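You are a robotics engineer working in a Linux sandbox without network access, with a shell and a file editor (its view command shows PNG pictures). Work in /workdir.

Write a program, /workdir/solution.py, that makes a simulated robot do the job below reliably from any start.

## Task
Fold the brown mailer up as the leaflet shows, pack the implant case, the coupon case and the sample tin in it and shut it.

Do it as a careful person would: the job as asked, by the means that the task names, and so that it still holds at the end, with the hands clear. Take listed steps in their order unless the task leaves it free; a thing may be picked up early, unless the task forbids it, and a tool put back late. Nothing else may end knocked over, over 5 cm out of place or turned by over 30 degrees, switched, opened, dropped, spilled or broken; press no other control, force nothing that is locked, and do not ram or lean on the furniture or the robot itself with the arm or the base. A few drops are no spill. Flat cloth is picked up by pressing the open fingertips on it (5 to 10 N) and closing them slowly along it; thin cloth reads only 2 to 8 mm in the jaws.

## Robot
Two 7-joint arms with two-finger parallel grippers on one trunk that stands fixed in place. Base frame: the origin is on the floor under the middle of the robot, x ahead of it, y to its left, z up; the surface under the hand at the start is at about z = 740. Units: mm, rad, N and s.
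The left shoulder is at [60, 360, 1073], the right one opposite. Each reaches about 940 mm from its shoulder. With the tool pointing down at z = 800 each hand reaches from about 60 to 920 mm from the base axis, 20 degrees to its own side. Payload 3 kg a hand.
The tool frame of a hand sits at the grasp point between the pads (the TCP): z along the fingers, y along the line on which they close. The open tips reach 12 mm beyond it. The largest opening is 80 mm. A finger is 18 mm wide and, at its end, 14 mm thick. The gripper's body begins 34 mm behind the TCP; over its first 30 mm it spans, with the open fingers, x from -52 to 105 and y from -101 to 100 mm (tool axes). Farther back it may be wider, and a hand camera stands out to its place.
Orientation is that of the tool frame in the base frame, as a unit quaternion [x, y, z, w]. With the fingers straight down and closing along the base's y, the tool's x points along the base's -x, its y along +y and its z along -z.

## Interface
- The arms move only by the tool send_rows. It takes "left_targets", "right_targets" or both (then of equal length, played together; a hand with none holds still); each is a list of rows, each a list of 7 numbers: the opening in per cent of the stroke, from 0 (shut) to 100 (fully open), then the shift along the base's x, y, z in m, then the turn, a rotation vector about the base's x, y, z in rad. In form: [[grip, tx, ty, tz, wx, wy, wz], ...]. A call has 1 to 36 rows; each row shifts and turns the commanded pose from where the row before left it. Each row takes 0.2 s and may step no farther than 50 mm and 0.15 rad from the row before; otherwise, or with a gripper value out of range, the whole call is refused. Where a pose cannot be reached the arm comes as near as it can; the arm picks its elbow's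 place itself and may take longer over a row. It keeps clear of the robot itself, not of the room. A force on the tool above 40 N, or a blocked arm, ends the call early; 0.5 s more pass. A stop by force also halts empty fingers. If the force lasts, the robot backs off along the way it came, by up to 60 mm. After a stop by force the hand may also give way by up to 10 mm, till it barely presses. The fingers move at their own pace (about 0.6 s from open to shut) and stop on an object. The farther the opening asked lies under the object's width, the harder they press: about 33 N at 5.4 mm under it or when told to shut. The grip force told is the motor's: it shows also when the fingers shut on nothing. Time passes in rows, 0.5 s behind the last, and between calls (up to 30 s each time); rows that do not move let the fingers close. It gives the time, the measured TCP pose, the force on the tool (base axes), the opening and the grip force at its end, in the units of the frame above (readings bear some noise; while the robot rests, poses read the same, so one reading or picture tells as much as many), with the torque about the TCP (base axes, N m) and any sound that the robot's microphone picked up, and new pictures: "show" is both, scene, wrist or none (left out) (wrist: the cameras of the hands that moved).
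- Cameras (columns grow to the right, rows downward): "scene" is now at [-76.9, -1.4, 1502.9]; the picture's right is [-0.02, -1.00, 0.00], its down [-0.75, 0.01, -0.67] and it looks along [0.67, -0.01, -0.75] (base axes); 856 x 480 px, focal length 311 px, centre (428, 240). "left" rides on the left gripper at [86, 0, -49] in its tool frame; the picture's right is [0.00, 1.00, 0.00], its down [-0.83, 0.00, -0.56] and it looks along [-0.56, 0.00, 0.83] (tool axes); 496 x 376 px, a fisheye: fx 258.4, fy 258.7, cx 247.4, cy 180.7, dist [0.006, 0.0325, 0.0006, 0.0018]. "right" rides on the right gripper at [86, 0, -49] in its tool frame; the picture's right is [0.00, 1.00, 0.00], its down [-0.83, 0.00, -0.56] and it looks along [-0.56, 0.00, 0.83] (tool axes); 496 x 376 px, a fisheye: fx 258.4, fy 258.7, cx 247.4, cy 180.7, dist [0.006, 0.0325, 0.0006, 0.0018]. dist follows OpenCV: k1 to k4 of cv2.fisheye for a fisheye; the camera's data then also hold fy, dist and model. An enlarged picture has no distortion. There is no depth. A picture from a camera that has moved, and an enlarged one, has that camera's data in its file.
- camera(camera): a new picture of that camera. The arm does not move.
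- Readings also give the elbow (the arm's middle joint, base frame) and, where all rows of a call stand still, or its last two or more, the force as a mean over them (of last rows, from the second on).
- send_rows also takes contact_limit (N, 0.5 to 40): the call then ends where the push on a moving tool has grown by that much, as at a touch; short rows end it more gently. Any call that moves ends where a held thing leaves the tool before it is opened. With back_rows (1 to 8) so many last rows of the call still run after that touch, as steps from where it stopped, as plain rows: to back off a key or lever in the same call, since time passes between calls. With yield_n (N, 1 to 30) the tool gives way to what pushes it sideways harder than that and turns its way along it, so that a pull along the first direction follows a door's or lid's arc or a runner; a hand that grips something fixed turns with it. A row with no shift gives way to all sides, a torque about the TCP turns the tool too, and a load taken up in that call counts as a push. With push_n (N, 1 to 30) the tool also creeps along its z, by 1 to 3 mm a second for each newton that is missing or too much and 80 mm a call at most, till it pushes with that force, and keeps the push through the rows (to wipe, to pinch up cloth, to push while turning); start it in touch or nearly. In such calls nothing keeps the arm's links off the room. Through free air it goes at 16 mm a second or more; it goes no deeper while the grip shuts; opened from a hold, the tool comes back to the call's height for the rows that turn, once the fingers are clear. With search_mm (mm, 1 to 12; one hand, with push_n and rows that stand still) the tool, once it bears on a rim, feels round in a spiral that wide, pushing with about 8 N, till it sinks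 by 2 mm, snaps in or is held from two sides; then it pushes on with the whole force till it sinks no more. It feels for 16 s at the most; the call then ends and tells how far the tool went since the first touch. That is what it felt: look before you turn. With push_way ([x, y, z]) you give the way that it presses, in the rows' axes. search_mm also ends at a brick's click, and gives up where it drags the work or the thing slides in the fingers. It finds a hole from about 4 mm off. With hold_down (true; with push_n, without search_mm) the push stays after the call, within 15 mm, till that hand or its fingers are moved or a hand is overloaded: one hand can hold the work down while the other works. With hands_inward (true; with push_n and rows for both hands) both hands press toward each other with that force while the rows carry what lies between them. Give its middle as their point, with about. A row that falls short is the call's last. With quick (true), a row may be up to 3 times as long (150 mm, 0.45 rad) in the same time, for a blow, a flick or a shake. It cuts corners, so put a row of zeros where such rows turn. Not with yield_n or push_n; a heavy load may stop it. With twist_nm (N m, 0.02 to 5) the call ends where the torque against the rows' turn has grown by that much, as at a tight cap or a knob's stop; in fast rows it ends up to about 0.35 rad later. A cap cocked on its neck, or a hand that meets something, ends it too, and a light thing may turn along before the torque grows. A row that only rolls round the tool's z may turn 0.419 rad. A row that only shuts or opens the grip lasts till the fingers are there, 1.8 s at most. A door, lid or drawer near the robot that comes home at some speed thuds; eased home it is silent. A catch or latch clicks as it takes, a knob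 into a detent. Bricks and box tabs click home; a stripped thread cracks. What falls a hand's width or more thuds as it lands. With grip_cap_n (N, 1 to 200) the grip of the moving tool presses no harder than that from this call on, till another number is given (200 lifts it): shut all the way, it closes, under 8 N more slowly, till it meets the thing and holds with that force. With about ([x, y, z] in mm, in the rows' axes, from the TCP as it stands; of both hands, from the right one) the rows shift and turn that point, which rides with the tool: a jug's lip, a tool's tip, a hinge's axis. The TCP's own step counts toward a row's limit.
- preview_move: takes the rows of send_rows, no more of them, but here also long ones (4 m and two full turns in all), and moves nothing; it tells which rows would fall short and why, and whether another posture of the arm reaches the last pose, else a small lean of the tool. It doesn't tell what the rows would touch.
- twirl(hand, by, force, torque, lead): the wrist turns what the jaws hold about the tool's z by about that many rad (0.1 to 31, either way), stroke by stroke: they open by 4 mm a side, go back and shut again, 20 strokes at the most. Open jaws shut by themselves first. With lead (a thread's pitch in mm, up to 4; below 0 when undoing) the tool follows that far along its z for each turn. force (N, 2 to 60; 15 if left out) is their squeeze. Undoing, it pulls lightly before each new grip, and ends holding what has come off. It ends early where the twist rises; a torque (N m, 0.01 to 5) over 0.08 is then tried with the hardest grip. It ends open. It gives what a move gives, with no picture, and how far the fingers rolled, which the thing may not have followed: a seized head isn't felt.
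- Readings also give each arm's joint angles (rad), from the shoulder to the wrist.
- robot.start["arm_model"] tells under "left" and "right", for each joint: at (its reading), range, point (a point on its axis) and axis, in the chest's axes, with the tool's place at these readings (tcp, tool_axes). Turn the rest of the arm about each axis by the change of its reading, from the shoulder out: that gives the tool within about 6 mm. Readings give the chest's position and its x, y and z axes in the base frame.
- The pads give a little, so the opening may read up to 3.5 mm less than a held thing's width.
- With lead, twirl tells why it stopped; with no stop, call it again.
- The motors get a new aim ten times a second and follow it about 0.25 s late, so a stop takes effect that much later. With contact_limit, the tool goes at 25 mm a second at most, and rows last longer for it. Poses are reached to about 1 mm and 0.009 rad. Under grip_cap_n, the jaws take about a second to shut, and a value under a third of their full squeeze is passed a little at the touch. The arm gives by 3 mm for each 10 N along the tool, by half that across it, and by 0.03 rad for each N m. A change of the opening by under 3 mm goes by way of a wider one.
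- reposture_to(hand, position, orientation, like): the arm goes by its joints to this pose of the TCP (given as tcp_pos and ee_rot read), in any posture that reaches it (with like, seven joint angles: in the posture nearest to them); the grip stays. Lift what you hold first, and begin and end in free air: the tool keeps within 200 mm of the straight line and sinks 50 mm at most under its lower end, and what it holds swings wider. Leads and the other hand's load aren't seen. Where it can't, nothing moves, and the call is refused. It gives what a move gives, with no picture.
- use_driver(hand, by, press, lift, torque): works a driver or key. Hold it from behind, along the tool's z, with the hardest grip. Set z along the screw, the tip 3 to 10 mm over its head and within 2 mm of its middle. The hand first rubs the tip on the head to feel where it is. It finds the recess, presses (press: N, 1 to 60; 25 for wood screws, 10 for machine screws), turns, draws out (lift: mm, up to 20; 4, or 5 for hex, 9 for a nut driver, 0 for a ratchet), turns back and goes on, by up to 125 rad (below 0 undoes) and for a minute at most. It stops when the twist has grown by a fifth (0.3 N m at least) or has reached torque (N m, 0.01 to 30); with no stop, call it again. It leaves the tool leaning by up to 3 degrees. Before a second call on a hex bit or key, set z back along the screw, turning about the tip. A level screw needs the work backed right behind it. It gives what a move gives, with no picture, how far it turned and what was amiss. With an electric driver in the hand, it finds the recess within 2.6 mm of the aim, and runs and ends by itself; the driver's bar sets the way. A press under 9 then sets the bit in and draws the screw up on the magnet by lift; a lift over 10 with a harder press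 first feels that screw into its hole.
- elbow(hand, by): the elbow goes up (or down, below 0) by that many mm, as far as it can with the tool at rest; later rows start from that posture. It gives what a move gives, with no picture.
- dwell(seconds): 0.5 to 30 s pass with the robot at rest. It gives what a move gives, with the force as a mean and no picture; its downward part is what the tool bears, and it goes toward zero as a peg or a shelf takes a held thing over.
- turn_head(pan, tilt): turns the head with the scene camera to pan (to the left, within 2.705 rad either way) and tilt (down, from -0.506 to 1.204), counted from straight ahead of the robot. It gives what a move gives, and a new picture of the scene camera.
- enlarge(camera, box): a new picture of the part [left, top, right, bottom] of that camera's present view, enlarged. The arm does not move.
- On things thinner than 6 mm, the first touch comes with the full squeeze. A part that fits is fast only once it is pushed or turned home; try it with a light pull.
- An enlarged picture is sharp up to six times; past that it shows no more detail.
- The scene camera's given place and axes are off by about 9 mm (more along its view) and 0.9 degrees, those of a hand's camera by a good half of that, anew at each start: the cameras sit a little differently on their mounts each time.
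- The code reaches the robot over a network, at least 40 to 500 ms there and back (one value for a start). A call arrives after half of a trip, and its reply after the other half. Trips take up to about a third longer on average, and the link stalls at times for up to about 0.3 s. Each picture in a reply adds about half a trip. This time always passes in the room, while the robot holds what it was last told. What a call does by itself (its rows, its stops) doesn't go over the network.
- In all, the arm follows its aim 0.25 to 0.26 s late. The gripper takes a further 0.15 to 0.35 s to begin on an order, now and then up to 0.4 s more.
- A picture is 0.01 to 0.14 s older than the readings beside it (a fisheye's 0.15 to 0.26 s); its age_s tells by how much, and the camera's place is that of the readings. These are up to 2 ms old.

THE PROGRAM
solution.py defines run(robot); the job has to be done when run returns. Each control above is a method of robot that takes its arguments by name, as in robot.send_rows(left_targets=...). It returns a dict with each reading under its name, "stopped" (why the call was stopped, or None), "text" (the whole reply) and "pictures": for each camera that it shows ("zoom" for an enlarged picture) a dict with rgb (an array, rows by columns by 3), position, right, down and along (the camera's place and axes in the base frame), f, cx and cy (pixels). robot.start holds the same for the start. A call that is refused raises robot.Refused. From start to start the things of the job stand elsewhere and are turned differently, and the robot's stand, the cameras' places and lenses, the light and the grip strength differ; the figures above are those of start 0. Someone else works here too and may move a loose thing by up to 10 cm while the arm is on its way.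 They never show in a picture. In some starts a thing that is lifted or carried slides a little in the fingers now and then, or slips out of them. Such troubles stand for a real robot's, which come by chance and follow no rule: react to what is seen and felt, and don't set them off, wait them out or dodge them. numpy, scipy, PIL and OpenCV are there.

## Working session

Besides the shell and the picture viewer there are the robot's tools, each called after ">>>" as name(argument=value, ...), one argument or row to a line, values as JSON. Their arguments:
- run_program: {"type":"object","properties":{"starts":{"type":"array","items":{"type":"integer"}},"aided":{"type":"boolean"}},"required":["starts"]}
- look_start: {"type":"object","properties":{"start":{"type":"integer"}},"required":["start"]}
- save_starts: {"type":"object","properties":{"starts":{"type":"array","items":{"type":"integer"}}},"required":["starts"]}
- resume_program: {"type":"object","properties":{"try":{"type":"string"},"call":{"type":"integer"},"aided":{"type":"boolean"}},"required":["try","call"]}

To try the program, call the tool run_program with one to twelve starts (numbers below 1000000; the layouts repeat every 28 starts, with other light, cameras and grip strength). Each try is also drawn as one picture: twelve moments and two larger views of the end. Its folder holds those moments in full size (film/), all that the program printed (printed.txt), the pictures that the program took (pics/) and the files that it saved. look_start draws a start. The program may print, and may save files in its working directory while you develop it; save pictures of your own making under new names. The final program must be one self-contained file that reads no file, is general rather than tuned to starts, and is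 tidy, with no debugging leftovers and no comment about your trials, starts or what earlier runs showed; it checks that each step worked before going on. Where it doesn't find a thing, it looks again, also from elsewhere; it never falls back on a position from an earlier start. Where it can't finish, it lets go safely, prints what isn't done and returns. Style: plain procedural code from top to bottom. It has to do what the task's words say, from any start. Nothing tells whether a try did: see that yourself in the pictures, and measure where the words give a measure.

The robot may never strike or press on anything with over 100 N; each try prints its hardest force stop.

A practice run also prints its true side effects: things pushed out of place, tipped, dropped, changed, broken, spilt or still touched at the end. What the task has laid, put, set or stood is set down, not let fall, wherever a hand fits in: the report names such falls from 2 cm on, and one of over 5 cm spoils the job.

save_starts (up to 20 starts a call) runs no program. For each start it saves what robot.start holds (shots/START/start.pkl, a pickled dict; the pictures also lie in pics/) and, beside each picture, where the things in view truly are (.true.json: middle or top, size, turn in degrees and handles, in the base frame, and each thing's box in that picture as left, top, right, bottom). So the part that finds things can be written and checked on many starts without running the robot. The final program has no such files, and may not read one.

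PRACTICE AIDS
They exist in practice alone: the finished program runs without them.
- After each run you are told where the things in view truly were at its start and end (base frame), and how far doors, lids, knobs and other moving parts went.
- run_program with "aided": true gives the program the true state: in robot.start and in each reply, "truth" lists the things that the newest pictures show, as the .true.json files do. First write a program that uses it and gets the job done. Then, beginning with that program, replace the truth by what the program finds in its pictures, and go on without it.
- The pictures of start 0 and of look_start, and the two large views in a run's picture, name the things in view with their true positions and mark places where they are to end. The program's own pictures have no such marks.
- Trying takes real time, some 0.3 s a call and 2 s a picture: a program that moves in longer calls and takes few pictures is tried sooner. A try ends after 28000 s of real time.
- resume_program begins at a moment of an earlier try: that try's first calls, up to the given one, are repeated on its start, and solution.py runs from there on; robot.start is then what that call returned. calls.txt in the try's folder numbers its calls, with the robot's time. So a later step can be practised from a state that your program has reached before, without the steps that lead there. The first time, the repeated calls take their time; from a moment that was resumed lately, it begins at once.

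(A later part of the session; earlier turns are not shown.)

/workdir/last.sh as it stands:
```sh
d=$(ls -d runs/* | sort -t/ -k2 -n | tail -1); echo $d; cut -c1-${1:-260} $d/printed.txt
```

```bash
cd /workdir; ls; ./last.sh | head -80
```

```text
dev
last.sh
mk.sh
mont.py
pics
rect.py
runs
shots
show.py
solution.py
start0
runs/029_start5
#26 TROUBLE t=45.6 | l [30.8 -0.1  5.7] F[-0.5 -1.1  1.3] w0.0 | r [  29.6 -134.2    0.4] F[ 0.6  0.5 -0.7] w7.9
    > stops so far: 1, the hardest at 40 N
    > stopped in row 3 (right hand): the force on the tool passed its limit at 40 N (the readings are from after the stop); the commande
#26 lift t=45.6 | l [30.8 -0.1  5.7] F[-0.5 -1.1  1.3] w0.0 | r [  29.6 -134.2    0.4] F[ 0.6  0.5 -0.7] w7.9
    > stops so far: 1, the hardest at 40 N
    > stopped in row 3 (right hand): the force on the tool passed its limit at 40 N (the readings are from after the stop); the commande
    stage1 #28 ang:  box [ 1.4 -0.3  1. ] yaw -32 tilt 0
#29 in t=52.5 | l [29.9  1.1  5.7] F[ 0.6 -0.8  2.5] w0.0 | r [ 30.  -43.3  45.5] F[ 0.3 -0.3  0. ] w0.2
    > stops so far: 1, the hardest at 40 N
    stage2 #31 ang:  box [0. 0. 1.] yaw -32 tilt 0
#45 lift t=81.3 | l [ -2.  280.5  37.3] F[-0.9 13.3  5. ] w0.0 | r [ -1.2 142.2   5.4] F[-2.  -9.1 16. ] w0.2
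    > stops so far: 1, the hardest at 40 N
    stage1 #47 ang: T=12 box [1.7 1.1 2. ] yaw -32 tilt 0
#48 in t=87.3 | l [ -0.1 215.1  40.4] F[ 0.   3.2 -0.4] w0.0 | r [ -2.5 142.4   5.3] F[ 0.8 -3.9 14.8] w0.2
    > stops so far: 1, the hardest at 40 N
    stage2 #50 ang: T=54 box [0. 0. 2.] yaw -32 tilt 0
     #58 ang: T=54 box [0.8 0.5 2. ] yaw -32 tilt 0
#62 pinch t=110.9 | l [ -0.9 220.   35. ] F[ 0.1 -0.   0.3] w2.5 | r [201.3   0.6   4.5] F[-3.6 -3.4 13.9] w79.9
    > stops so far: 1, the hardest at 40 N
#63 (40, 0, 1.5) t=113.5 | l [  0.  181.  143.8] F[-1.4  1.5 -1.2] w2.5 | r [201.5   0.8   4.5] F[-3.5 -1.7 14.3] w79.9
    > stops so far: 1, the hardest at 40 N
     #64 ang: T=47 iR=2 tR=2 oR=-3 Lid=11 B=33 box [ 0.5 -0.8  6. ] yaw -31 tilt 0
#65 (76, 0, 1.5) t=116.0 | l [  0.1  93.1 199.6] F[-0.3  0.7 -2. ] w2.5 | r [201.5   0.8   4.5] F[-3.2 -1.7 15.2] w79.9
    > stops so far: 1, the hardest at 40 N
     #66 ang: T=12 iR=2 tR=1 oR=-2 Lid=8 B=71 box [ 0.5 -0.8  5. ] yaw -31 tilt 0
#67 (24, 0, 1) t=118.5 | l [ -0.4 205.8 102.8] F[0.2 0.  0.9] w2.5 | r [201.8   0.9   4.5] F[-2.6 -1.1 13.9] w79.9
    > stops so far: 1, the hardest at 40 N
     #68 ang: T=65 Lid=2 B=23 box [0. 0. 2.] yaw -32 tilt 0
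#69 (60, -45) t=120.2 | l [ -2.3 186.6 122.9] F[-4.7  9.7  5.5] w2.8 | r [203.6  -0.3   4.4] F[ 1.6 -4.9 15.3] w79.9
    > stops so far: 1, the hardest at 40 N
     #70 ang: T=60 Lid=2 B=31 box [ 2. -7.  2.] yaw -30 tilt 0
#71 (120, -63.0) t=122.9 | l [  0.   72.1 180.9] F[-1.7  2.3  4.5] w2.8 | r [203.6  -0.3   4.3] F[ 2.4 -3.3 14.8] w79.9
    > stops so far: 1, the hardest at 40 N
     #72 ang: T=-10 Lid=56 B=46 box [ 2.5 -7.8  1. ] yaw -30 tilt 0
#73 (156, -73.8) t=124.8 | l [  0.9   3.5 162.8] F[2.8 1.6 3.1] w2.8 | r [203.6  -0.3   4.3] F[ 1.3 -5.  16.5] w79.9
    > stops so far: 1, the hardest at 40 N
     #74 ang: T=-46 iR=1 oR=-2 Lid=76 B=61 box [ 2. -7.  2.] yaw -30 tilt 0
#75 (90, -40) t=127.0 | l [ -0.8 117.3 179.2] F[-1.8 -0.4 -0.2] w2.5 | r [203.3   0.4   4.4] F[ 0.1 -3.4 16. ] w79.9
    > stops so far: 1, the hardest at 40 N
     #76 ang: T=10 oR=-1 Lid=37 wR=-1 B=42 box [ 1.6 -2.5  2. ] yaw -31 tilt 0
    free #79 ang: T=6 Lid=36 wR=-1 B=37 box [ 2.1 -3.4  2. ] yaw -31 tilt 0
```

```bash
cd /workdir; cat dev/lib0.py dev/arm.py dev/card.py
```

```text
import numpy as np, cv2
from scipy.spatial.transform import Rotation as Rot, Slerp
np.set_printoptions(precision=1, suppress=True, linewidth=200)
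S = {}
DOWN = Rot.from_quat([0, 1, 0, 0])
def A(*a): return np.array(a, float)
def begin(robot):
    S['robot'] = robot; S['r'] = robot.start
    S['grip'] = {h: min(100, max(0, robot.start[h + '_grip_width'] / 0.8)) for h in ('left', 'right')}
    for h in S['grip']:
        if S['grip'][h] < 6: S['grip'][h] = 0
def call(name, **kw):
    r = getattr(S['robot'], name)(**kw)
    S['n'] = S.get('n', 0) + 1
    if 'left_tcp_pos' in r: S['r'] = r
    return r
def pose(h):
    r = S['r']; return A(*r[h + '_tcp_pos']), Rot.from_quat(r[h + '_ee_rot'])
def rep(tag='',hands='lr'):
    r = S['r']
    print('#%d %s t=%.1f' % (S.get('n',0), tag, r['clock']), *['| %s %s F%s w%.1f' % (h[0], A(*r[h + '_tcp_pos']), A(*r[h + '_contact_force']), r[h+'_grip_width']) for h in ('left', 'right') if h[0] in hands])
    for l in r['text'].split('\n'):
        if not any(l.startswith(k) for k in ('clock','left_','right_','chest','head pan','left joints','right joints')): print('    >', l[:110])
def play(paths, **kw):
    """paths: hand -> list of (p, R) one per row"""
    n = max(len(v) for v in paths.values())
    rows = {}
    for h, path in paths.items():
        p, R = pose(h); rr = []
        for i in range(n):
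            w = path[min(i, len(path) - 1)]
            if len(w) > 2: S['grip'][h] = w[2]
            rr.append([float(S['grip'][h]), *((w[0] - p) / 1000).tolist(), *(w[1] * R.inv()).as_rotvec().tolist()])
            p, R = w[0], w[1]
        rows[h] = rr
    for i in range(0, n, 36):
        r = call('send_rows', **{h + '_targets': rr[i:i + 36] for h, rr in rows.items()}, **kw)
        if r['stopped']: break
    return r
def line(p0, R0, p1, R1, step=40, turn=0.13, n=None):
    w = (R1 * R0.inv()).as_rotvec()
    n = n or max(1, int(np.ceil(max(np.linalg.norm(p1 - p0) / step, np.linalg.norm(w) / turn))))
    return [(p0 + (p1 - p0) * k / n, Rot.from_rotvec(w * k / n) * R0) for k in range(1, n + 1)]
def route(h, pts, step=40, turn=0.13):
    p, R = pose(h); out = []
    for w in pts:
        q, Q = w[0], (w[1] if w[1] is not None else R)
        seg = line(p, R, A(*q), Q, w[3] if len(w)>3 else step, turn)
        if len(w) > 2 and w[2] is not None: seg = [s + (w[2],) for s in seg]
        out += seg; p, R = A(*q), Q
    return out
def move(h, *pts, step=40, **kw):
    return play({h: route(h, pts, step)}, **kw)
def Rz(d): return Rot.from_euler('z', d, degrees=True)
def Rx(d): return Rot.from_euler('x', d, degrees=True)
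def Ry(d): return Rot.from_euler('y', d, degrees=True)
def project(pic, P):
    d = np.atleast_2d(P) - A(*pic['position'])
    x, y, z = d @ A(*pic['right']), d @ A(*pic['down']), d @ A(*pic['along'])
    if pic.get('model') == 'fisheye':
        r = np.hypot(x, y) + 1e-9; t = np.arctan2(r, z); k = pic['dist']
        s = t * (1 + k[0] * t**2 + k[1] * t**4 + k[2] * t**6 + k[3] * t**8) / r
        return np.c_[pic['cx'] + pic['f'] * x * s, pic['cy'] + pic['fy'] * y * s]
    return np.c_[pic['cx'] + pic['f'] * x / z, pic['cy'] + pic.get('fy', pic['f']) * y / z]
def zoom_at(P, half=200, cam='scene'):
    pic = S.get('scene') or S['robot'].start['pictures']['scene']
    c = project(pic, P)[0]
    w = half * pic['f'] / np.linalg.norm(A(*P) - pic['position']); h = w * 480 / 856
    return call('enlarge', camera=cam, box=[int(c[0] - w), int(c[1] - h), int(c[0] + w), int(c[1] + h)])
def angles(r):
    print('    angles:', {t['name'].replace('brown mailer ', ''): t['now'] for t in r.get('truth', []) if 'now' in t}, [(t['centre'], t['yaw'], t['tilt']) for t in r.get('truth', []) if t['name'] == 'brown mailer'])

def raw(h, rows, **kw):
    return call('send_rows', **{h+'_targets': [[S['grip'][h], *(np.array(w[:3])/1000).tolist(), *(list(w[3:]) or [0,0,0])] for w in rows]}, **kw)
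ZT = 740.0
def set_box(r):
    t = [t for t in r['truth'] if t['name'] == 'brown mailer'][0]
    S['c'] = A(t['centre'][0], t['centre'][1], ZT); S['Rb'] = Rz(t['yaw'])
def B(u, v, z): return S['c'] + S['Rb'].apply([u, v, z])
def Bv(u, v, z): return S['Rb'].apply([u, v, z])
def inB(p): return S['Rb'].inv().apply(A(*p) - S['c'])
def tool(cam, lean=0, toward=0):
    """camera side at azimuth cam (box frame), body leaning toward azimuth toward"""
    t = np.radians(toward)
    return S['Rb'] * Rot.from_rotvec(np.radians(lean) * A(-np.sin(t), np.cos(t), 0)) * Rz(cam - 180) * DOWN
def at(P, R, local): return A(*P) - R.apply(local)
def repb(tag='', hands='lr'):
    r = S['r']
    print('#%d %s t=%.1f' % (S.get('n',0), tag, r['clock']), *['| %s %s F%s w%.1f' % (h[0], inB(A(*r[h + '_tcp_pos'])+pose(h)[1].apply([0,0,12])), S['Rb'].inv().apply(r[h + '_contact_force']), r[h+'_grip_width']) for h in ('left', 'right') if h[0] in hands])
    for l in r['text'].split('\n'):
        if not any(l.startswith(k) for k in ('clock','left_','right_','chest','head pan','left joints','right joints')): print('    >', l[:130])
def look(half=200, P=(0,0,30)):
    r = zoom_at(B(*P), half)
    print('    ang:', {t['name'].replace('brown mailer ', ''): t['now'] for t in r.get('truth', []) if abs(t.get('now',0))>0.4}, [(t['centre'], t['yaw'], t['tilt']) for t in r.get('truth', []) if t['name'] == 'brown mailer'])
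    return r
def force(h): return S['Rb'].inv().apply(S['r'][h+'_contact_force'])
def resume(robot):
    begin(robot)
    r=call('camera',camera='scene'); S['scene']=r['pictures']['scene']; set_box(r)
def mean(h,n=8):
    raw(h,[[0,0,0]]*n); return force(h)
SHORT={'front wall':'F','back wall':'B','lid':'Lid','tuck flap':'T','left front ear':'eLF','right front ear':'eRF','left back ear':'eLB','right back ear':'eRB','left outer wall':'oL','right outer wall':'oR','left wall top':'tL','right wall top':'tR','left inner wall':'iL','right inner wall':'iR','left lid wing':'wL','right lid wing':'wR'}
def look(half=200, P=(0,0,30), tag='', setbox=False):
    r = zoom_at(B(*P), half)
    T = r.get('truth', [])
    print('    %s #%d ang:' % (tag, S['n']), ' '.join('%s=%.0f' % (SHORT.get(t['name'].replace('brown mailer ', ''), t['name']), t['now']) for t in T if abs(t.get('now',0))>0.6), *['box %s yaw %.0f tilt %s' % (inB(t['centre']), t['yaw'], t['tilt']) for t in T if t['name'] == 'brown mailer'])
    if setbox: set_box(r)
    return r
def tip(P, R, local=(0,0,12.3)): return at(B(*P), R, local)
def touch(h, n=22):
    raw(h, [[0,0,-1]]*n, contact_limit=2)
def hold(h, N=25):
    touch(h); raw(h, [[0,0,0]]*6, push_n=N, hold_down=True, push_way=[0,0,-1])
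def arc_rows(out, L, degs):
    th = np.radians(degs); o = A(*out, 0)
    return [Bv(*(o*L*(np.cos(b)-np.cos(a)) + A(0,0,L*(np.sin(b)-np.sin(a))))) for a,b in zip(th,th[1:])]
def load(h, out, N):
    way = Bv(-out[0], -out[1], 0).tolist()
    for i in range(4):
        raw(h, [[0,0,0]]*6, push_n=N, push_way=way); f = force(h)[:2] @ A(*out)
        if f > 0.75*N: break
    return way
def touch(h, N=3, **kw):
    for i in range(4):
        raw(h, [[0,0,0]]*5, push_n=N, push_way=[0,0,-1], **kw)
        if force(h)[2] > 0.6*N: return
    print('no touch')
def hold(h, N=25):
    touch(h); touch(h, N, hold_down=True)
def edge_lift(h, out, L, gap, degs=(0,10,19,27,35), over=(2.5,5,6.5,7,7)):
    o = A(*out, 0); th = np.radians(degs)
    pts = [o*(-gap-over[0])*k for k in (0,0.4,0.8,1,1)] + [o*(-gap - w + L*(np.cos(t)-1)) + A(0,0,L*np.sin(t)) for t, w in zip(th[1:], over[1:])]
    return raw(h, [Bv(*(b-a)) for a, b in zip(pts, pts[1:])])
SIDE = {'left': 1, 'right': -1}
def other(h): return 'left' if h == 'right' else 'right'
def rodrigues(a, t):
    K = np.array([[0, -a[2], a[1]], [a[2], 0, -a[0]], [-a[1], a[0], 0]])
    return np.eye(3) + np.sin(t) * K + (1 - np.cos(t)) * K @ K
def arm_setup(start):
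    S['arm'] = {}
    C, c = np.array(start['chest axes']).T, A(*start['chest position'])
    for h, m in start['arm_model'].items():
        if h not in SIDE: continue
        ax = np.array(m['axis']) @ C.T
        S['arm'][h] = dict(at=A(*m['at']), lim=np.array(m['range']), pt=np.array(m['point']) @ C.T + c, ax=ax / np.linalg.norm(ax, axis=1)[:, None],
                           tcp=C @ A(*m['tcp']) + c, R=C @ np.array(m['tool_axes']).T)
def fk(h, q):
    m = S['arm'][h]; R, t = np.eye(3), np.zeros(3); pts, axes = [], []
    for p, a, d in zip(m['pt'], m['ax'], q - m['at']):
        pts.append(R @ p + t); axes.append(R @ a)
        Q = rodrigues(a, d); t = t + R @ (p - Q @ p); R = R @ Q
    return np.array(pts), np.array(axes), R @ m['tcp'] + t, R @ m['R']
def swivel(h, pts):
    d = pts[4] - pts[0]; d /= np.linalg.norm(d)
    out = np.cross([0, 0, 1], d); out /= np.linalg.norm(out); up = np.cross(d, out)
    e = pts[3] - pts[0]
    return np.arctan2(SIDE[h] * e @ out, e @ up)
def ik(h, p, R, q, tilt=None, n=40):
    lim = S['arm'][h]['lim']; M = R.as_matrix(); q = q.copy()
    for _ in range(n):
        pts, axes, t, T = fk(h, q)
        e = np.r_[(p - t) / 300, Rot.from_matrix(M @ T.T).as_rotvec()]
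        J = np.vstack([np.cross(axes, t - pts).T / 300, axes.T])
        if tilt is not None:
            s = swivel(h, pts)
            g = [(swivel(h, fk(h, q + 1e-4 * np.eye(7)[i])[0]) - s) / 1e-4 if i < 4 else 0 for i in range(7)]
            J, e = np.vstack([J, g]), np.r_[e, tilt - s]
        if np.abs(e).max() < 1e-3: return q
        dq = J.T @ np.linalg.solve(J @ J.T + 1e-3 * np.eye(len(e)), e)
        q = np.clip(q + dq / max(1, np.abs(dq).max() / 0.5), lim[:, 0], lim[:, 1])
    return None
def margin(h, q):
    lim = S['arm'][h]['lim']; return np.minimum(q - lim[:, 0], lim[:, 1] - q)
def posture(h, p, R, tilts=(15, 5, 25, 35, -5)):
    best = None
    for k, tilt in enumerate(tilts):
        for q7 in (-2.4, -0.8, 0.8):
            q = ik(h, p, R, A(0.2, 0.3, 0.2, 2.0, 0, 1.0, q7), np.radians(tilt))
            if q is None: continue
            cost = 0.1 * k + np.sum(np.maximum(0, 0.5 - margin(h, q)) ** 2) * 4 + 0.05 * (q[0] ** 2 + q[2] ** 2)
            if best is None or cost < best[0]: best = cost, q
    return None if best is None else best[1]
def spheres(h, q):
    pts, axes, t, T = fk(h, q); z = T[:, 2]
    seg = [(pts[1], pts[3], 65), (pts[3], pts[4], 62), (pts[4], t - 207 * z, 58), (t - 250 * z, t - 130 * z, 52)]
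    return [(a + (b - a) * s, r) for a, b, r in seg for s in np.linspace(0, 1, 8)]
def gap(ql, qr):
    a, b = spheres('left', ql), spheres('right', qr)
    return min(np.linalg.norm(p - q) - r - s for p, r in a for q, s in b)
def joints(h): return A(*S['r'][h + '_joint angles'])
def goto(h, p, R, grip=None):
    if 'arm' not in S: arm_setup(S['robot'].start if 'arm_model' in S['robot'].start else ARM0)
    q = posture(h, p, R)
    if grip is not None and grip != S['grip'][h]:
        S['grip'][h] = grip; raw(h, [[0, 0, 0]])
    r = call('reposture_to', hand=h, position=[float(x) for x in p], orientation=R.as_quat().tolist(), like=q.tolist())
    if np.abs(joints(h) - q).max() > 0.3: print('   posture differs', h, q, joints(h))
    return r
ARM0 = {'arm_model': {'left': {'at': [0.1302, 0.07208, 0.07906, 1.95547, -0.00628, 1.11422, 0.21223], 'range': [[-2.86234, 2.86234], [-1.72788, 1.72788], [-2.86234, 2.86234], [0.10472, 3.03687], [-2.86234, 2.86234], [-0.57596, 3.12414], [-3.64774, 2.07694]], 'point': [[60.0, 360.0, 0.0], [60.0, 360.0, 0.0], [82.6, 357.0, 315.2], [163.1, 339.9, 309.3], [535.7, 260.3, 214.0], [535.7, 260.3, 214.0], [621.7, 241.8, 107.0]], 'axis': [[0.0, 0.0, -1.0], [0.1298, 0.9915, 0.0], [-0.0714, 0.0094, -0.9974], [0.2076, 0.9782, -0.0057], [-0.8775, 0.1888, 0.4409], [0.2104, 0.9776, 0.0], [0.0, 0.0, 1.0]], 'slides': [False, False, False, False, False, False, False], 'tcp': [621.7, 241.8, 7.0], 'tool_axes': [[-1.0, -0.0004, 0.0], [-0.0004, 1.0, 0.0], [0.0, 0.0, -1.0]]}, 'right': {'at': [0.08988, -0.07086, 0.07679, 2.39267, 0.0075, 0.81961, 0.16092], 'range': [[-2.86234, 2.86234], [-1.72788, 1.72788], [-2.86234, 2.86234], [0.10472, 3.03687], [-2.86234, 2.86234], [-0.57596, 3.12414], [-3.64774, 2.07694]], 'point': [[60.0, -360.0, 0.0], [60.0, -360.0, 0.0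], [37.7, -362.0, 315.2], [118.9, -348.3, 321.0], [451.4, -293.6, 119.2], [451.4, -293.6, 119.2], [538.2, -279.5, 12.2]], 'axis': [[0.0, 0.0, 1.0], [-0.0897, 0.996, 0.0], [-0.0705, -0.0063, 0.9975], [-0.1656, 0.9862, -0.0054], [0.7214, 0.1174, -0.6825], [-0.1606, 0.987, 0.0], [0.0, 0.0, -1.0]], 'slides': [False, False, False, False, False, False, False], 'tcp': [538.2, -279.5, -87.8], 'tool_axes': [[-1.0, -0.0003, 0.0], [-0.0003, 1.0, 0.0], [0.0, 0.0, -1.0]]}}, 'chest axes': [[1.0, 0.0004, 0.0], [-0.0004, 1.0, 0.0], [0.0, 0.0, 1.0]], 'chest position': [-0.1, 0.1, 1073.0]}
def mirror(poly): return [(-u, v) for u, v in poly][::-1]
def rect(u0, u1, v0, v1): return [(u0, v0), (u1, v0), (u1, v1), (u0, v1)]
def make_panels():
    P = {'base': (None, None, None, rect(-93.5, 93.5, -51.5, 51.5)),
         'F': ('base', (0, -51.5), (-1, 0), rect(-90, 90, -120.5, -51.5)),
         'B': ('base', (0, 51.5), (1, 0), rect(-90, 90, 51.5, 120.5)),
         'Lid': ('B', (0, 120.5), (1, 0), rect(-82, 82, 120.5, 220)),
         'T': ('Lid', (0, 220), (1, 0), [(-76.7, 220), (76.7, 220), (76.7, 262), (74, 272), (67, 279.3), (57, 282), (-57, 282), (-67, 279.3), (-74, 272), (-76.7, 262)])}
    ear = [(90, 54), (137.4, 54), (137.4, 103), (113, 117), (90, 118)]
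    for s, n in ((1, 'R'), (-1, 'L')):
        m = (lambda p: p) if s > 0 else mirror
        P['e' + n + 'B'] = ('B', (s * 90, 0), (0, -s), m(ear))
        P['e' + n + 'F'] = ('F', (s * 90, 0), (0, -s), m([(u, -v) for u, v in ear][::-1]))
        P['o' + n] = ('base', (s * 93.5, 0), (0, -s), m(rect(93.5, 162.5, -52.5, 52.5)))
        P['t' + n] = ('o' + n, (s * 162.5, 0), (0, -s), m(rect(162.5, 169.3, -50, 50)))
        P['i' + n] = ('t' + n, (s * 169.3, 0), (0, -s), m([(169.3, -48.3), (236, -45.5), (236, 45.5), (169.3, 48.3)]))
        P['w' + n] = ('Lid', (s * 82, 0), (0, -s), m([(82, 122), (100, 125), (116, 133), (131, 146), (142.3, 163), (142.3, 192), (82, 212.5)]))
    return P
PANELS = make_panels()
def frames(ang):
    """panel -> (R, t): flat point (u, v, z) -> box frame"""
    out = {}
    for n, (parent, p, a, _) in PANELS.items():
        if parent is None: out[n] = np.eye(3), np.zeros(3); continue
        Q = rodrigues(A(*a, 0), np.radians(ang.get(n, 0))); p = A(*p, 1.5); R, t = out[parent]
        out[n] = R @ Q, t + R @ (p - Q @ p)
    return out
def on(n, u, v, ang, z=1.5):
    R, t = frames(ang)[n]; return R @ A(u, v, z) + t
```

```bash
cd /workdir; cat dev/lib1.py dev/steps.py dev/e19.py dev/geo.py; cat mk.sh mont.py last.sh
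```

```text
def aim(h):
    return S.setdefault('aim', {}).get(h) or pose(h)
def sync(h):
    p, R = pose(h); F = A(*S['r'][h + '_contact_force'])
    if np.linalg.norm(F) < 2: F = 0 * F
    z = R.apply([0, 0, 1])
    S.setdefault('aim', {})[h] = (p - 0.15 * F - 0.15 * z * (F @ z), R)
def play(paths, **kw):
    n = max(len(v) for v in paths.values()); rows = {}
    for h, path in paths.items():
        p, R = aim(h); rows[h] = []
        for i in range(n):
            w = path[min(i, len(path) - 1)]
            if len(w) > 2 and w[2] is not None: S['grip'][h] = w[2]
            rows[h].append([float(S['grip'][h]), *((w[0] - p) / 1000).tolist(), *(w[1] * R.inv()).as_rotvec().tolist()])
            p, R = w[0], w[1]
        S['aim'][h] = (p, R)
    for i in range(0, n, 36):
        r = call('send_rows', **{h + '_targets': rr[i:i + 36] for h, rr in rows.items()}, **kw)
        if r['stopped']: break
    for h in paths:
        if r['stopped'] or 'push_n' in kw or 'yield_n' in kw or np.linalg.norm(pose(h)[0] - aim(h)[0]) > 12: sync(h)
    if r['stopped'] and 'contact_limit' not in kw or 'out of reach' in r['text']: repb('TROUBLE')
    return r
def route(h, pts, step=40, turn=0.13):
    p, R = aim(h); out = []
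    for w in pts:
        q, Q = w[0], (w[1] if w[1] is not None else R)
        seg = line(p, R, A(*q), Q, w[3] if len(w) > 3 else step, turn)
        if len(w) > 2 and w[2] is not None: seg = [s + (w[2],) for s in seg]
        out += seg; p, R = A(*q), Q
    return out
def raw(h, rows, **kw):
    p, R = aim(h); path = []
    for w in rows: p = p + A(*w[:3]); path.append((p, R))
    return play({h: path}, **kw)
def grip(h, g, n=3, **kw):
    S['grip'][h] = g; return raw(h, [[0, 0, 0]] * n, **kw)
def rise(h, z):
    p, R = aim(h)
    if p[2] < ZT + z: move(h, (A(p[0], p[1], ZT + z), R), step=30)
_goto = goto
def goto(h, p, R, grip=None):
    r = _goto(h, p, R, grip); S.setdefault('aim', {})[h] = (A(*p), R); return r
def home(h, z=260):
    rise(h, z); goto(h, A(430, SIDE[h] * 400, ZT + z + 20), DOWN)
def truth(name):
    return [t for t in S['T'] if t['name'] == name][0]
def see(tag='', half=260, P=(0, 40, 40), setbox=True):
    r = look(half, P, tag, setbox and True); S['T'] = r['truth']
    S.setdefault('ang', {}).update({SHORT.get(t['name'].replace('brown mailer ', '')): t['now'] for t in r['truth'] if 'now' in t})
def set_box(r):
    T = [t for t in r['truth'] if t['name'] == 'brown mailer']
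    if T: t = T[0]; S['c'] = A(t['centre'][0], t['centre'][1], ZT); S['Rb'] = Rz(t['yaw'])
def holder(h, P, R, N, g=0, z=120):
    goto(h, tip((P[0], P[1], z), R), R, g); move(h, (tip((P[0], P[1], 13), R), R), step=25); hold(h, N)
def shift_item(h, name, to):
    t = truth(name); R = Rz((t['yaw'] + 90) % 180 - 90) * DOWN; p = A(*t['centre'][:2], ZT + 18)
    goto(h, p + (0, 0, 90), R, 100); move(h, (p, R), step=20); grip(h, 0)
    move(h, (p + (0, 0, 30), R), (A(*to, ZT + 48), R), (A(*to, ZT + 19), R, None, 10)); grip(h, 100); rise(h, 130)
def hold_for(h, N): hold(h, N)
def flap_up(h, az, hinge, L, side, final=112, lean=15):
    """friction-lift the flap whose hinge lies `hinge` from the middle toward azimuth az"""
    o = A(np.cos(np.radians(az)), np.sin(np.radians(az))); s = A(-o[1], o[0]) * side
    def W(r, z, l=0):
        R = tool(az, l, az); return tip((*(o * (hinge + r) + s), z), R), R
    goto(h, *W(L + 16, 100), 0); move(h, W(L + 16, 8), step=25); touch(h, 2)
    edge_lift(h, o, L, inB(pose(h)[0])[:2] @ o - hinge - L - 9); repb('lift')
    move(h, W(L + 20, 36), W(L + 20, 8), step=15); see('stage1', 200, (*(o * hinge), 20))
    k = L / 62
    move(h, W(L + 16, 4), W(L + 7, 4), W(L + 1, 16 * k), W(L - 7 * k, 27 * k), W(40 * k, 38 * k, lean / 2), W(11, 42 * k, lean),
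         W(10.5 + 44 * k * np.cos(np.radians(final)), 44 * k * np.sin(np.radians(final)), lean), step=6); repb('in')
    move(h, W(L, 48, lean), W(L, 130, 0), step=20); see('stage2', 200, (*(o * hinge), 20))
def pinch_wall(h, v, sgn, ang, L, cam, u=0, z=34):
    """pinch an upright-ish wall whose hinge is at v and that leans toward sgn*v"""
    R = tool(cam); d = sgn * max(0, L * np.cos(np.radians(ang)) - 22)
    goto(h, tip((u, v + d, 130), R), R, 100)
    move(h, (tip((u, v + d, z), R), R, 100, 25), (tip((u, v, z), R), R, 60, 4), (tip((u, v, z), R), R, 0)); grip(h, 0); repb('pinch')
def carry_over(h, top=156):
    p, R = aim(h); off = inB(p) - A(0, 220, 1.5)
    def P(b, l, extra=0):
        q = on('Lid', 0, 220, {'B': b, 'Lid': l}); d = q - A(0, 51.5, 1.5)
        return (B(*(q + off + extra * d / np.linalg.norm(d))), R)
    def go(*pts):
        play({h: [P(*w) for w in pts]}); repb(str(pts[-1])); look(260, (0, 80, 80))
    go(*[(b, 0, 1.5) for b in range(4, 41, 4)])
    go(*[(b, 0, 1.5) for b in range(44, 77, 4)])
    go(*[(b, 0, 1) for b in range(72, 23, -6)])
    go((30, -10), (36, -20), (42, -28), (50, -36), (60, -45))
    go(*[(b, -45 - (b - 60) * 0.3) for b in range(66, 121, 6)])
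    go(*[(b, -45 - (b - 60) * 0.3) for b in range(126, top + 1, 6)])
    go(*[(b, -40) for b in (150, 140, 130, 120, 110, 100, 90)])
    grip(h, 60, 4); raw(h, [[0, 0, 15]] * 4); see('free')
def run(robot):
    begin(robot); set_box(robot.start); S['T']=robot.start['truth']
    shift_item('left','implant case',(430,430)); shift_item('right','sample tin',(520,-400))
    holder('left',(30,0),tool(90,15,90),15); flap_up('right',-90,51.5,69,30)
    rise('left',140); home('left',140); rise('right',200)
    holder('right',(0,142),tool(-90,15,-90),15,z=140); flap_up('left',90,220,62,0)
    rise('right',150); holder('right',(200,0),tool(180,10,0),15,100,z=150)
    see(); pinch_wall('left',220,1,S['ang']['T'],62,180)
    carry_over('left')
exec(open('/workdir/dev/lib0.py').read()); exec(open('/workdir/dev/arm.py').read()); exec(open('/workdir/dev/card.py').read())
S['c']=A(0,0,0); S['Rb']=Rz(0)
def _samples(poly):
    poly=np.array(poly,float); pts=[]
    for a,b in zip(poly,np.roll(poly,-1,0)):
        n=int(np.linalg.norm(b-a)/2.5)+1; pts+=[a+(b-a)*k/n for k in range(n)]
    lo,hi=poly.min(0),poly.max(0)
    pts+=[(u,v) for u in np.arange(lo[0],hi[0],5) for v in np.arange(lo[1],hi[1],5) if cv2.pointPolygonTest(poly.astype(np.float32),(float(u),float(v)),False)>0]
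    return np.c_[np.array(pts),np.full(len(pts),1.5)]
SAMP={n:_samples(p[3]) for n,p in PANELS.items()}
def sd_box(P,lo,hi):
    c=(A(*lo)+A(*hi))/2; d=np.abs(P-c)-(A(*hi)-A(*lo))/2
    return np.linalg.norm(np.maximum(d,0),axis=1)+np.minimum(d.max(1),0)
def sd_seg(P,a,b,r):
    a,b=A(*a),A(*b); s=np.clip((P-a)@(b-a)/max((b-a)@(b-a),1e-9),0,1); return np.linalg.norm(P-a-s[:,None]*(b-a),axis=1)-r
def sd_cyl(P,z0,z1,r):
    d=np.c_[np.hypot(P[:,0],P[:,1])-r,np.abs(P[:,2]-(z0+z1)/2)-abs(z1-z0)/2]
    return np.linalg.norm(np.maximum(d,0),axis=1)+np.minimum(d.max(1),0)
def hand_sd(P,w):
    Q=P.copy(); Q[:,1]=np.abs(Q[:,1])-w/2
    return {'tip':sd_box(Q,(-9,0,-8),(9,14,12.3)),
            'finger':np.minimum(sd_box(Q,(-9.5,2,-22),(9.5,20,-8)),sd_box(Q,(-10.5,0,-36),(10.5,26,-22))),
            'body':np.minimum(sd_box(P,(-23,-101,-70),(23,101,-34)),sd_box(P,(-31,-101,-103),(31,101,-70))),
            'bb':sd_box(P,(-52,-22,-88),(-20,22,-42)),
            'cam':np.minimum(sd_seg(P,(88,0,-54),(88,0,-54),22),sd_seg(P,(88,0,-60),(35,0,-105),7)),
            'wrist':sd_cyl(P,-260,-108,52)}
def hand_pts(w):
    g=np.mgrid[-60:116:4,-104:105:4,-262:16:4].reshape(3,-1).T.astype(float)
    d=np.min(list(hand_sd(g,w).values()),0); return g[(d<=0)&(d>-4.1)]
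_HP={}
def clear(p,R,w,ang,thr=6,skip=()):
    """p,R: tcp pose in box frame"""
    out=[]; F=frames(ang); M=R.as_matrix()
    for n,P in SAMP.items():
        L=((P@F[n][0].T+F[n][1])-p)@M
        for part,d in hand_sd(L,w).items():
            if d.min()-1.5<thr and (part,n) not in skip: out.append('%s-%s %.0f'%(part,n,d.min()-1.5))
    k=round(w/4)*4
    if k not in _HP: _HP[k]=hand_pts(k)
    H=_HP[k]; z=(H@M.T+p)[:,2]; zb=z[H[:,2]<-30].min()
    if zb<thr+4: out.append('table %.0f'%zb)
    return ', '.join(out)
def apart(p1,R1,w1,p2,R2,w2):
    k=round(w1/4)*4
    if k not in _HP: _HP[k]=hand_pts(k)
    L=(R1.apply(_HP[k])+p1-p2)@R2.as_matrix(); D=hand_sd(L,w2); n=min(D,key=lambda n:D[n].min())
    return '%s %.0f'%(n,D[n].min())
#!/bin/sh
cat dev/lib0.py dev/arm.py dev/card.py dev/lib1.py dev/steps.py dev/$1.py > solution.py
import sys,glob
from PIL import Image, ImageDraw
# usage: mont.py run cols scale n1 n2 ...   (numbers of pics, or 'all', or 'film')
run=sorted(glob.glob(f'runs/{int(sys.argv[1]):03d}_*'))[0]
cols=int(sys.argv[2]); sc=float(sys.argv[3]); fs=[]
for a in sys.argv[4:]:
    if a=='all': fs+=[f for f in sorted(glob.glob(run+'/pics/*.png')) if '/000_' not in f]
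    elif a=='film': fs+=sorted(glob.glob(run+'/film/*.png'))
    elif '-' in a:
        lo,hi=map(int,a.split('-')); fs+=[f for f in sorted(glob.glob(run+'/pics/*.png'),key=lambda f:int(f.split('/')[-1].split('_')[0])) if lo<=int(f.split('/')[-1].split('_')[0])<=hi]
    elif a.isdigit(): fs+=sorted(glob.glob(run+f'/pics/{int(a):03d}_*.png'))
    else: fs+=sorted(glob.glob(run+'/'+a))
ims=[Image.open(f).convert('RGB') for f in fs]
w=int(max(i.width for i in ims)*sc); h=int(max(i.height for i in ims)*sc)
W=Image.new('RGB',(w*cols,h*((len(ims)+cols-1)//cols)))
for k,(f,m) in enumerate(zip(fs,ims)):
    s=min(w/m.width,h/m.height); m=m.resize((int(m.width*s),int(m.height*s)),Image.LANCZOS)
    ImageDraw.Draw(m).text((3,3),f.split('/')[-1],fill=(255,255,0))
    W.paste(m,(w*(k%cols),h*(k//cols)))
W.save('pics/m.png'); print(W.size,len(ims))
d=$(ls -d runs/* | sort -t/ -k2 -n | tail -1); echo $d; cut -c1-${1:-260} $d/printed.txt
```

View /workdir/start0/pics/000_scene.png

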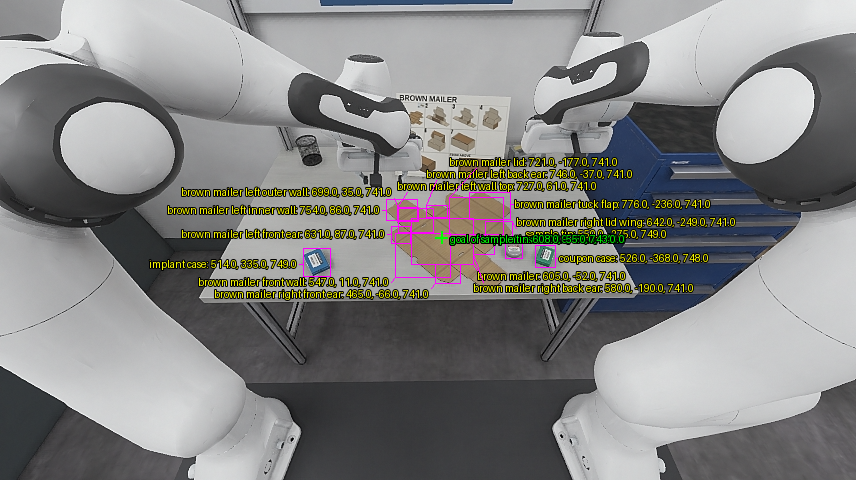

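```bash
cd /workdir; ls runs/029_start5 runs/029_start5/pics runs/029_start5/film pics; cat runs/029_start5/calls.txt | sed -n 15,32p | cut -c1-400; cat shots/0/pics/000_scene.true.json | head -c 5000
```

```text
pics:
m.png

runs/029_start5:
calls.txt
film
film.png
pics
printed.txt
solution.py

runs/029_start5/film:
00_0s.png
01_12s.png
02_25s.png
03_30s.png
04_43s.png
05_60s.png
06_73s.png
07_87s.png
08_99s.png
09_107s.png
10_120s.png
11_131s.png

runs/029_start5/pics:
000_left.json
000_left.png
000_right.json
000_right.png
000_scene.json
000_scene.png
035_zoom.json
035_zoom.png
039_zoom.json
039_zoom.png
059_zoom.json
059_zoom.png
063_zoom.json
063_zoom.png
073_zoom.json
073_zoom.png
081_zoom.json
081_zoom.png
083_zoom.json
083_zoom.png
085_zoom.json
085_zoom.png
088_zoom.json
088_zoom.png
090_zoom.json
090_zoom.png
092_zoom.json
092_zoom.png
095_zoom.json
095_zoom.png
098_zoom.json
098_zoom.png
15 28.8 s reposture_to
16 30.4 s send_rows
17 32.0 s send_rows
18 33.6 s send_rows
19 35.1 s send_rows
20 36.6 s send_rows
21 38.4 s reposture_to
22 39.8 s send_rows
23 41.4 s send_rows
24 43.0 s send_rows
25 44.5 s send_rows
26 45.6 s send_rows
27 47.2 s send_rows
28 47.3 s enlarge
29 52.5 s send_rows
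30 54.9 s send_rows
31 55.0 s enlarge
32 56.6 s send_rows
{"time_s": 0.0, "things": [{"name": "brown mailer", "centre": [605.0, -52.0, 741.0], "size": [186.0, 103.0, 3.0], "yaw": -137.0, "tilt": 0, "foot_top_z": [740.0, 743.0], "box": [411, 218, 473, 264]}, {"name": "implant case", "centre": [514.0, 335.0, 749.0], "size": [82.0, 54.0, 18.0], "yaw": -148.0, "tilt": 0, "foot_top_z": [740.0, 758.0], "box": [303, 248, 330, 276]}, {"name": "brown mailer inside", "top": [608.0, -55.0, 743.0], "size": [142.0, 76.0], "yaw": -137.0}, {"name": "coupon case", "centre": [526.0, -368.0, 748.0], "size": [66.0, 44.0, 17.0], "yaw": -28.0, "tilt": 0, "foot_top_z": [740.0, 757.0], "box": [535, 245, 555, 267]}, {"name": "sample tin", "centre": [550.0, -275.0, 749.0], "size": [52.0, 52.0, 18.0], "yaw": -90.0, "tilt": 0, "foot_top_z": [740.0, 758.0], "box": [505, 242, 522, 258]}, {"name": "brown mailer left front ear", "centre": [631.0, 87.0, 741.0], "handles": [[646.0, 95.0, 741.0]], "moves": "turns", "axis": [0.68, -0.73, 0.0], "pivot": [613.0, 73.0, 741.0], "now": -0.0, "shut_open": [90.0, 0.0], "box": [391, 226, 410, 243]}, {"name": "brown mailer front wall", "centre": [547.0, 11.0, 741.0], "moves": "turns", "axis": [0.73, 0.68, 0.0], "pivot": [571.0, -14.0, 741.0], "now": 0.0, "shut_open": [90.0, 0.0], "box": [395, 233, 450, 277]}, {"name": "brown mailer left outer wall", "centre": [699.0, 35.0, 741.0], "moves": "turns", "axis": [0.68, -0.73, 0.0], "pivot": [674.0, 12.0, 741.0], "now": -0.0, "shut_open": [90.0, 0.0], "box": [398, 208, 433, 232]}, {"name": "brown mailer left wall top", "centre": [727.0, 61.0, 741.0], "moves": "turns", "axis": [0.68, -0.73, 0.0], "pivot": [725.0, 59.0, 741.0], "now": -0.0, "shut_open": [90.0, 0.0], "box": [397, 207, 418, 221]}, {"name": "brown mailer right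 lid wing", "centre": [642.0, -249.0, 741.0], "handles": [[629.0, -274.0, 741.0]], "moves": "turns", "axis": [-0.68, 0.73, 0.0], "pivot": [660.0, -231.0, 741.0], "now": 0.0, "shut_open": [90.0, 0.0], "box": [485, 221, 512, 237]}, {"name": "brown mailer left inner wall", "centre": [754.0, 86.0, 741.0], "handles": [[774.0, 104.0, 741.0]], "moves": "turns", "axis": [0.68, -0.73, 0.0], "pivot": [730.0, 63.0, 741.0], "now": -0.0, "shut_open": [90.0, 0.0], "box": [386, 199, 417, 220]}, {"name": "brown mailer right back ear", "centre": [580.0, -190.0, 741.0], "handles": [[565.0, -199.0, 741.0]], "moves": "turns", "axis": [-0.68, 0.73, 0.0], "pivot": [598.0, -176.0, 741.0], "now": 0.0, "shut_open": [90.0, 0.0], "box": [473, 236, 494, 254]}, {"name": "brown mailer right front ear", "centre": [465.0, -66.0, 741.0], "handles": [[456.0, -80.0, 741.0]], "moves": "turns", "axis": [-0.68, 0.73, 0.0], "pivot": [481.0, -49.0, 741.0], "now": -0.0, "shut_open": [90.0, 0.0], "box": [435, 264, 460, 283]}, {"name": "brown mailer left back ear", "centre": [746.0, -37.0, 741.0], "handles": [[755.0, -23.0, 741.0]], "moves": "turns", "axis": [0.68, -0.73, 0.0], "pivot": [730.0, -54.0, 741.0], "now": 0.0, "shut_open": [90.0, 0.0], "box": [426, 205, 447, 217]}, {"name": "brown mailer tuck flap", "centre": [776.0, -236.0, 741.0], "handles": [[792.0, -253.0, 741.0]], "moves": "turns", "axis": [-0.73, -0.68, 0.0], "pivot": [755.0, -213.0, 741.0], "now": -0.0, "shut_open": [90.0, 0.0], "box": [469, 192, 510, 219]}, {"name": "brown mailer lid", "centre": [721.0, -177.0, 741.0], "moves": "turns", "axis": [-0.73, -0.68, 0.0], "pivot": [687.0, -140.0, 741.0], "now": -0.0, "shut_open": [90.0, 0.0], "box": [449, 197, 503, 234]}]}
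```

```bash
cd /workdir; ls runs; ls runs/002*/pics runs/003*/pics; python3 mont.py 29 3 0.62 all
```

```text
002_start0
003_start1
004_start1
005_start1
006_start1
007_start1
008_start1
009_start1
010_start1
011_start1
012_start8
013_start8
014_start8
015_start8
016_start1
017_start1
018_start1
019_start1
020_start8
021_start1
022_start1
023_start1
024_start1
025_start5
026_start5
027_start5
028_start5
029_start5
runs/002_start0/pics:
000_left.json
000_left.png
000_right.json
000_right.png
000_scene.json
000_scene.png
002_scene.json
002_scene.png
003_zoom.json
003_zoom.png
004_zoom.json
004_zoom.png
005_zoom.json
005_zoom.png
006_zoom.json
006_zoom.png
007_zoom.json
007_zoom.png
008_zoom.json
008_zoom.png

runs/003_start1/pics:
000_left.json
000_left.png
000_right.json
000_right.png
000_scene.json
000_scene.png
002_zoom.json
002_zoom.png
003_zoom.json
003_zoom.png
004_zoom.json
004_zoom.png
005_zoom.json
005_zoom.png
008_left.json
008_left.png
009_zoom.json
009_zoom.png
010_zoom.json
010_zoom.png
013_zoom.json
013_zoom.png
014_zoom.json
014_zoom.png
018_zoom.json
018_zoom.png
019_zoom.json
019_zoom.png
(1590, 1485) 13
```

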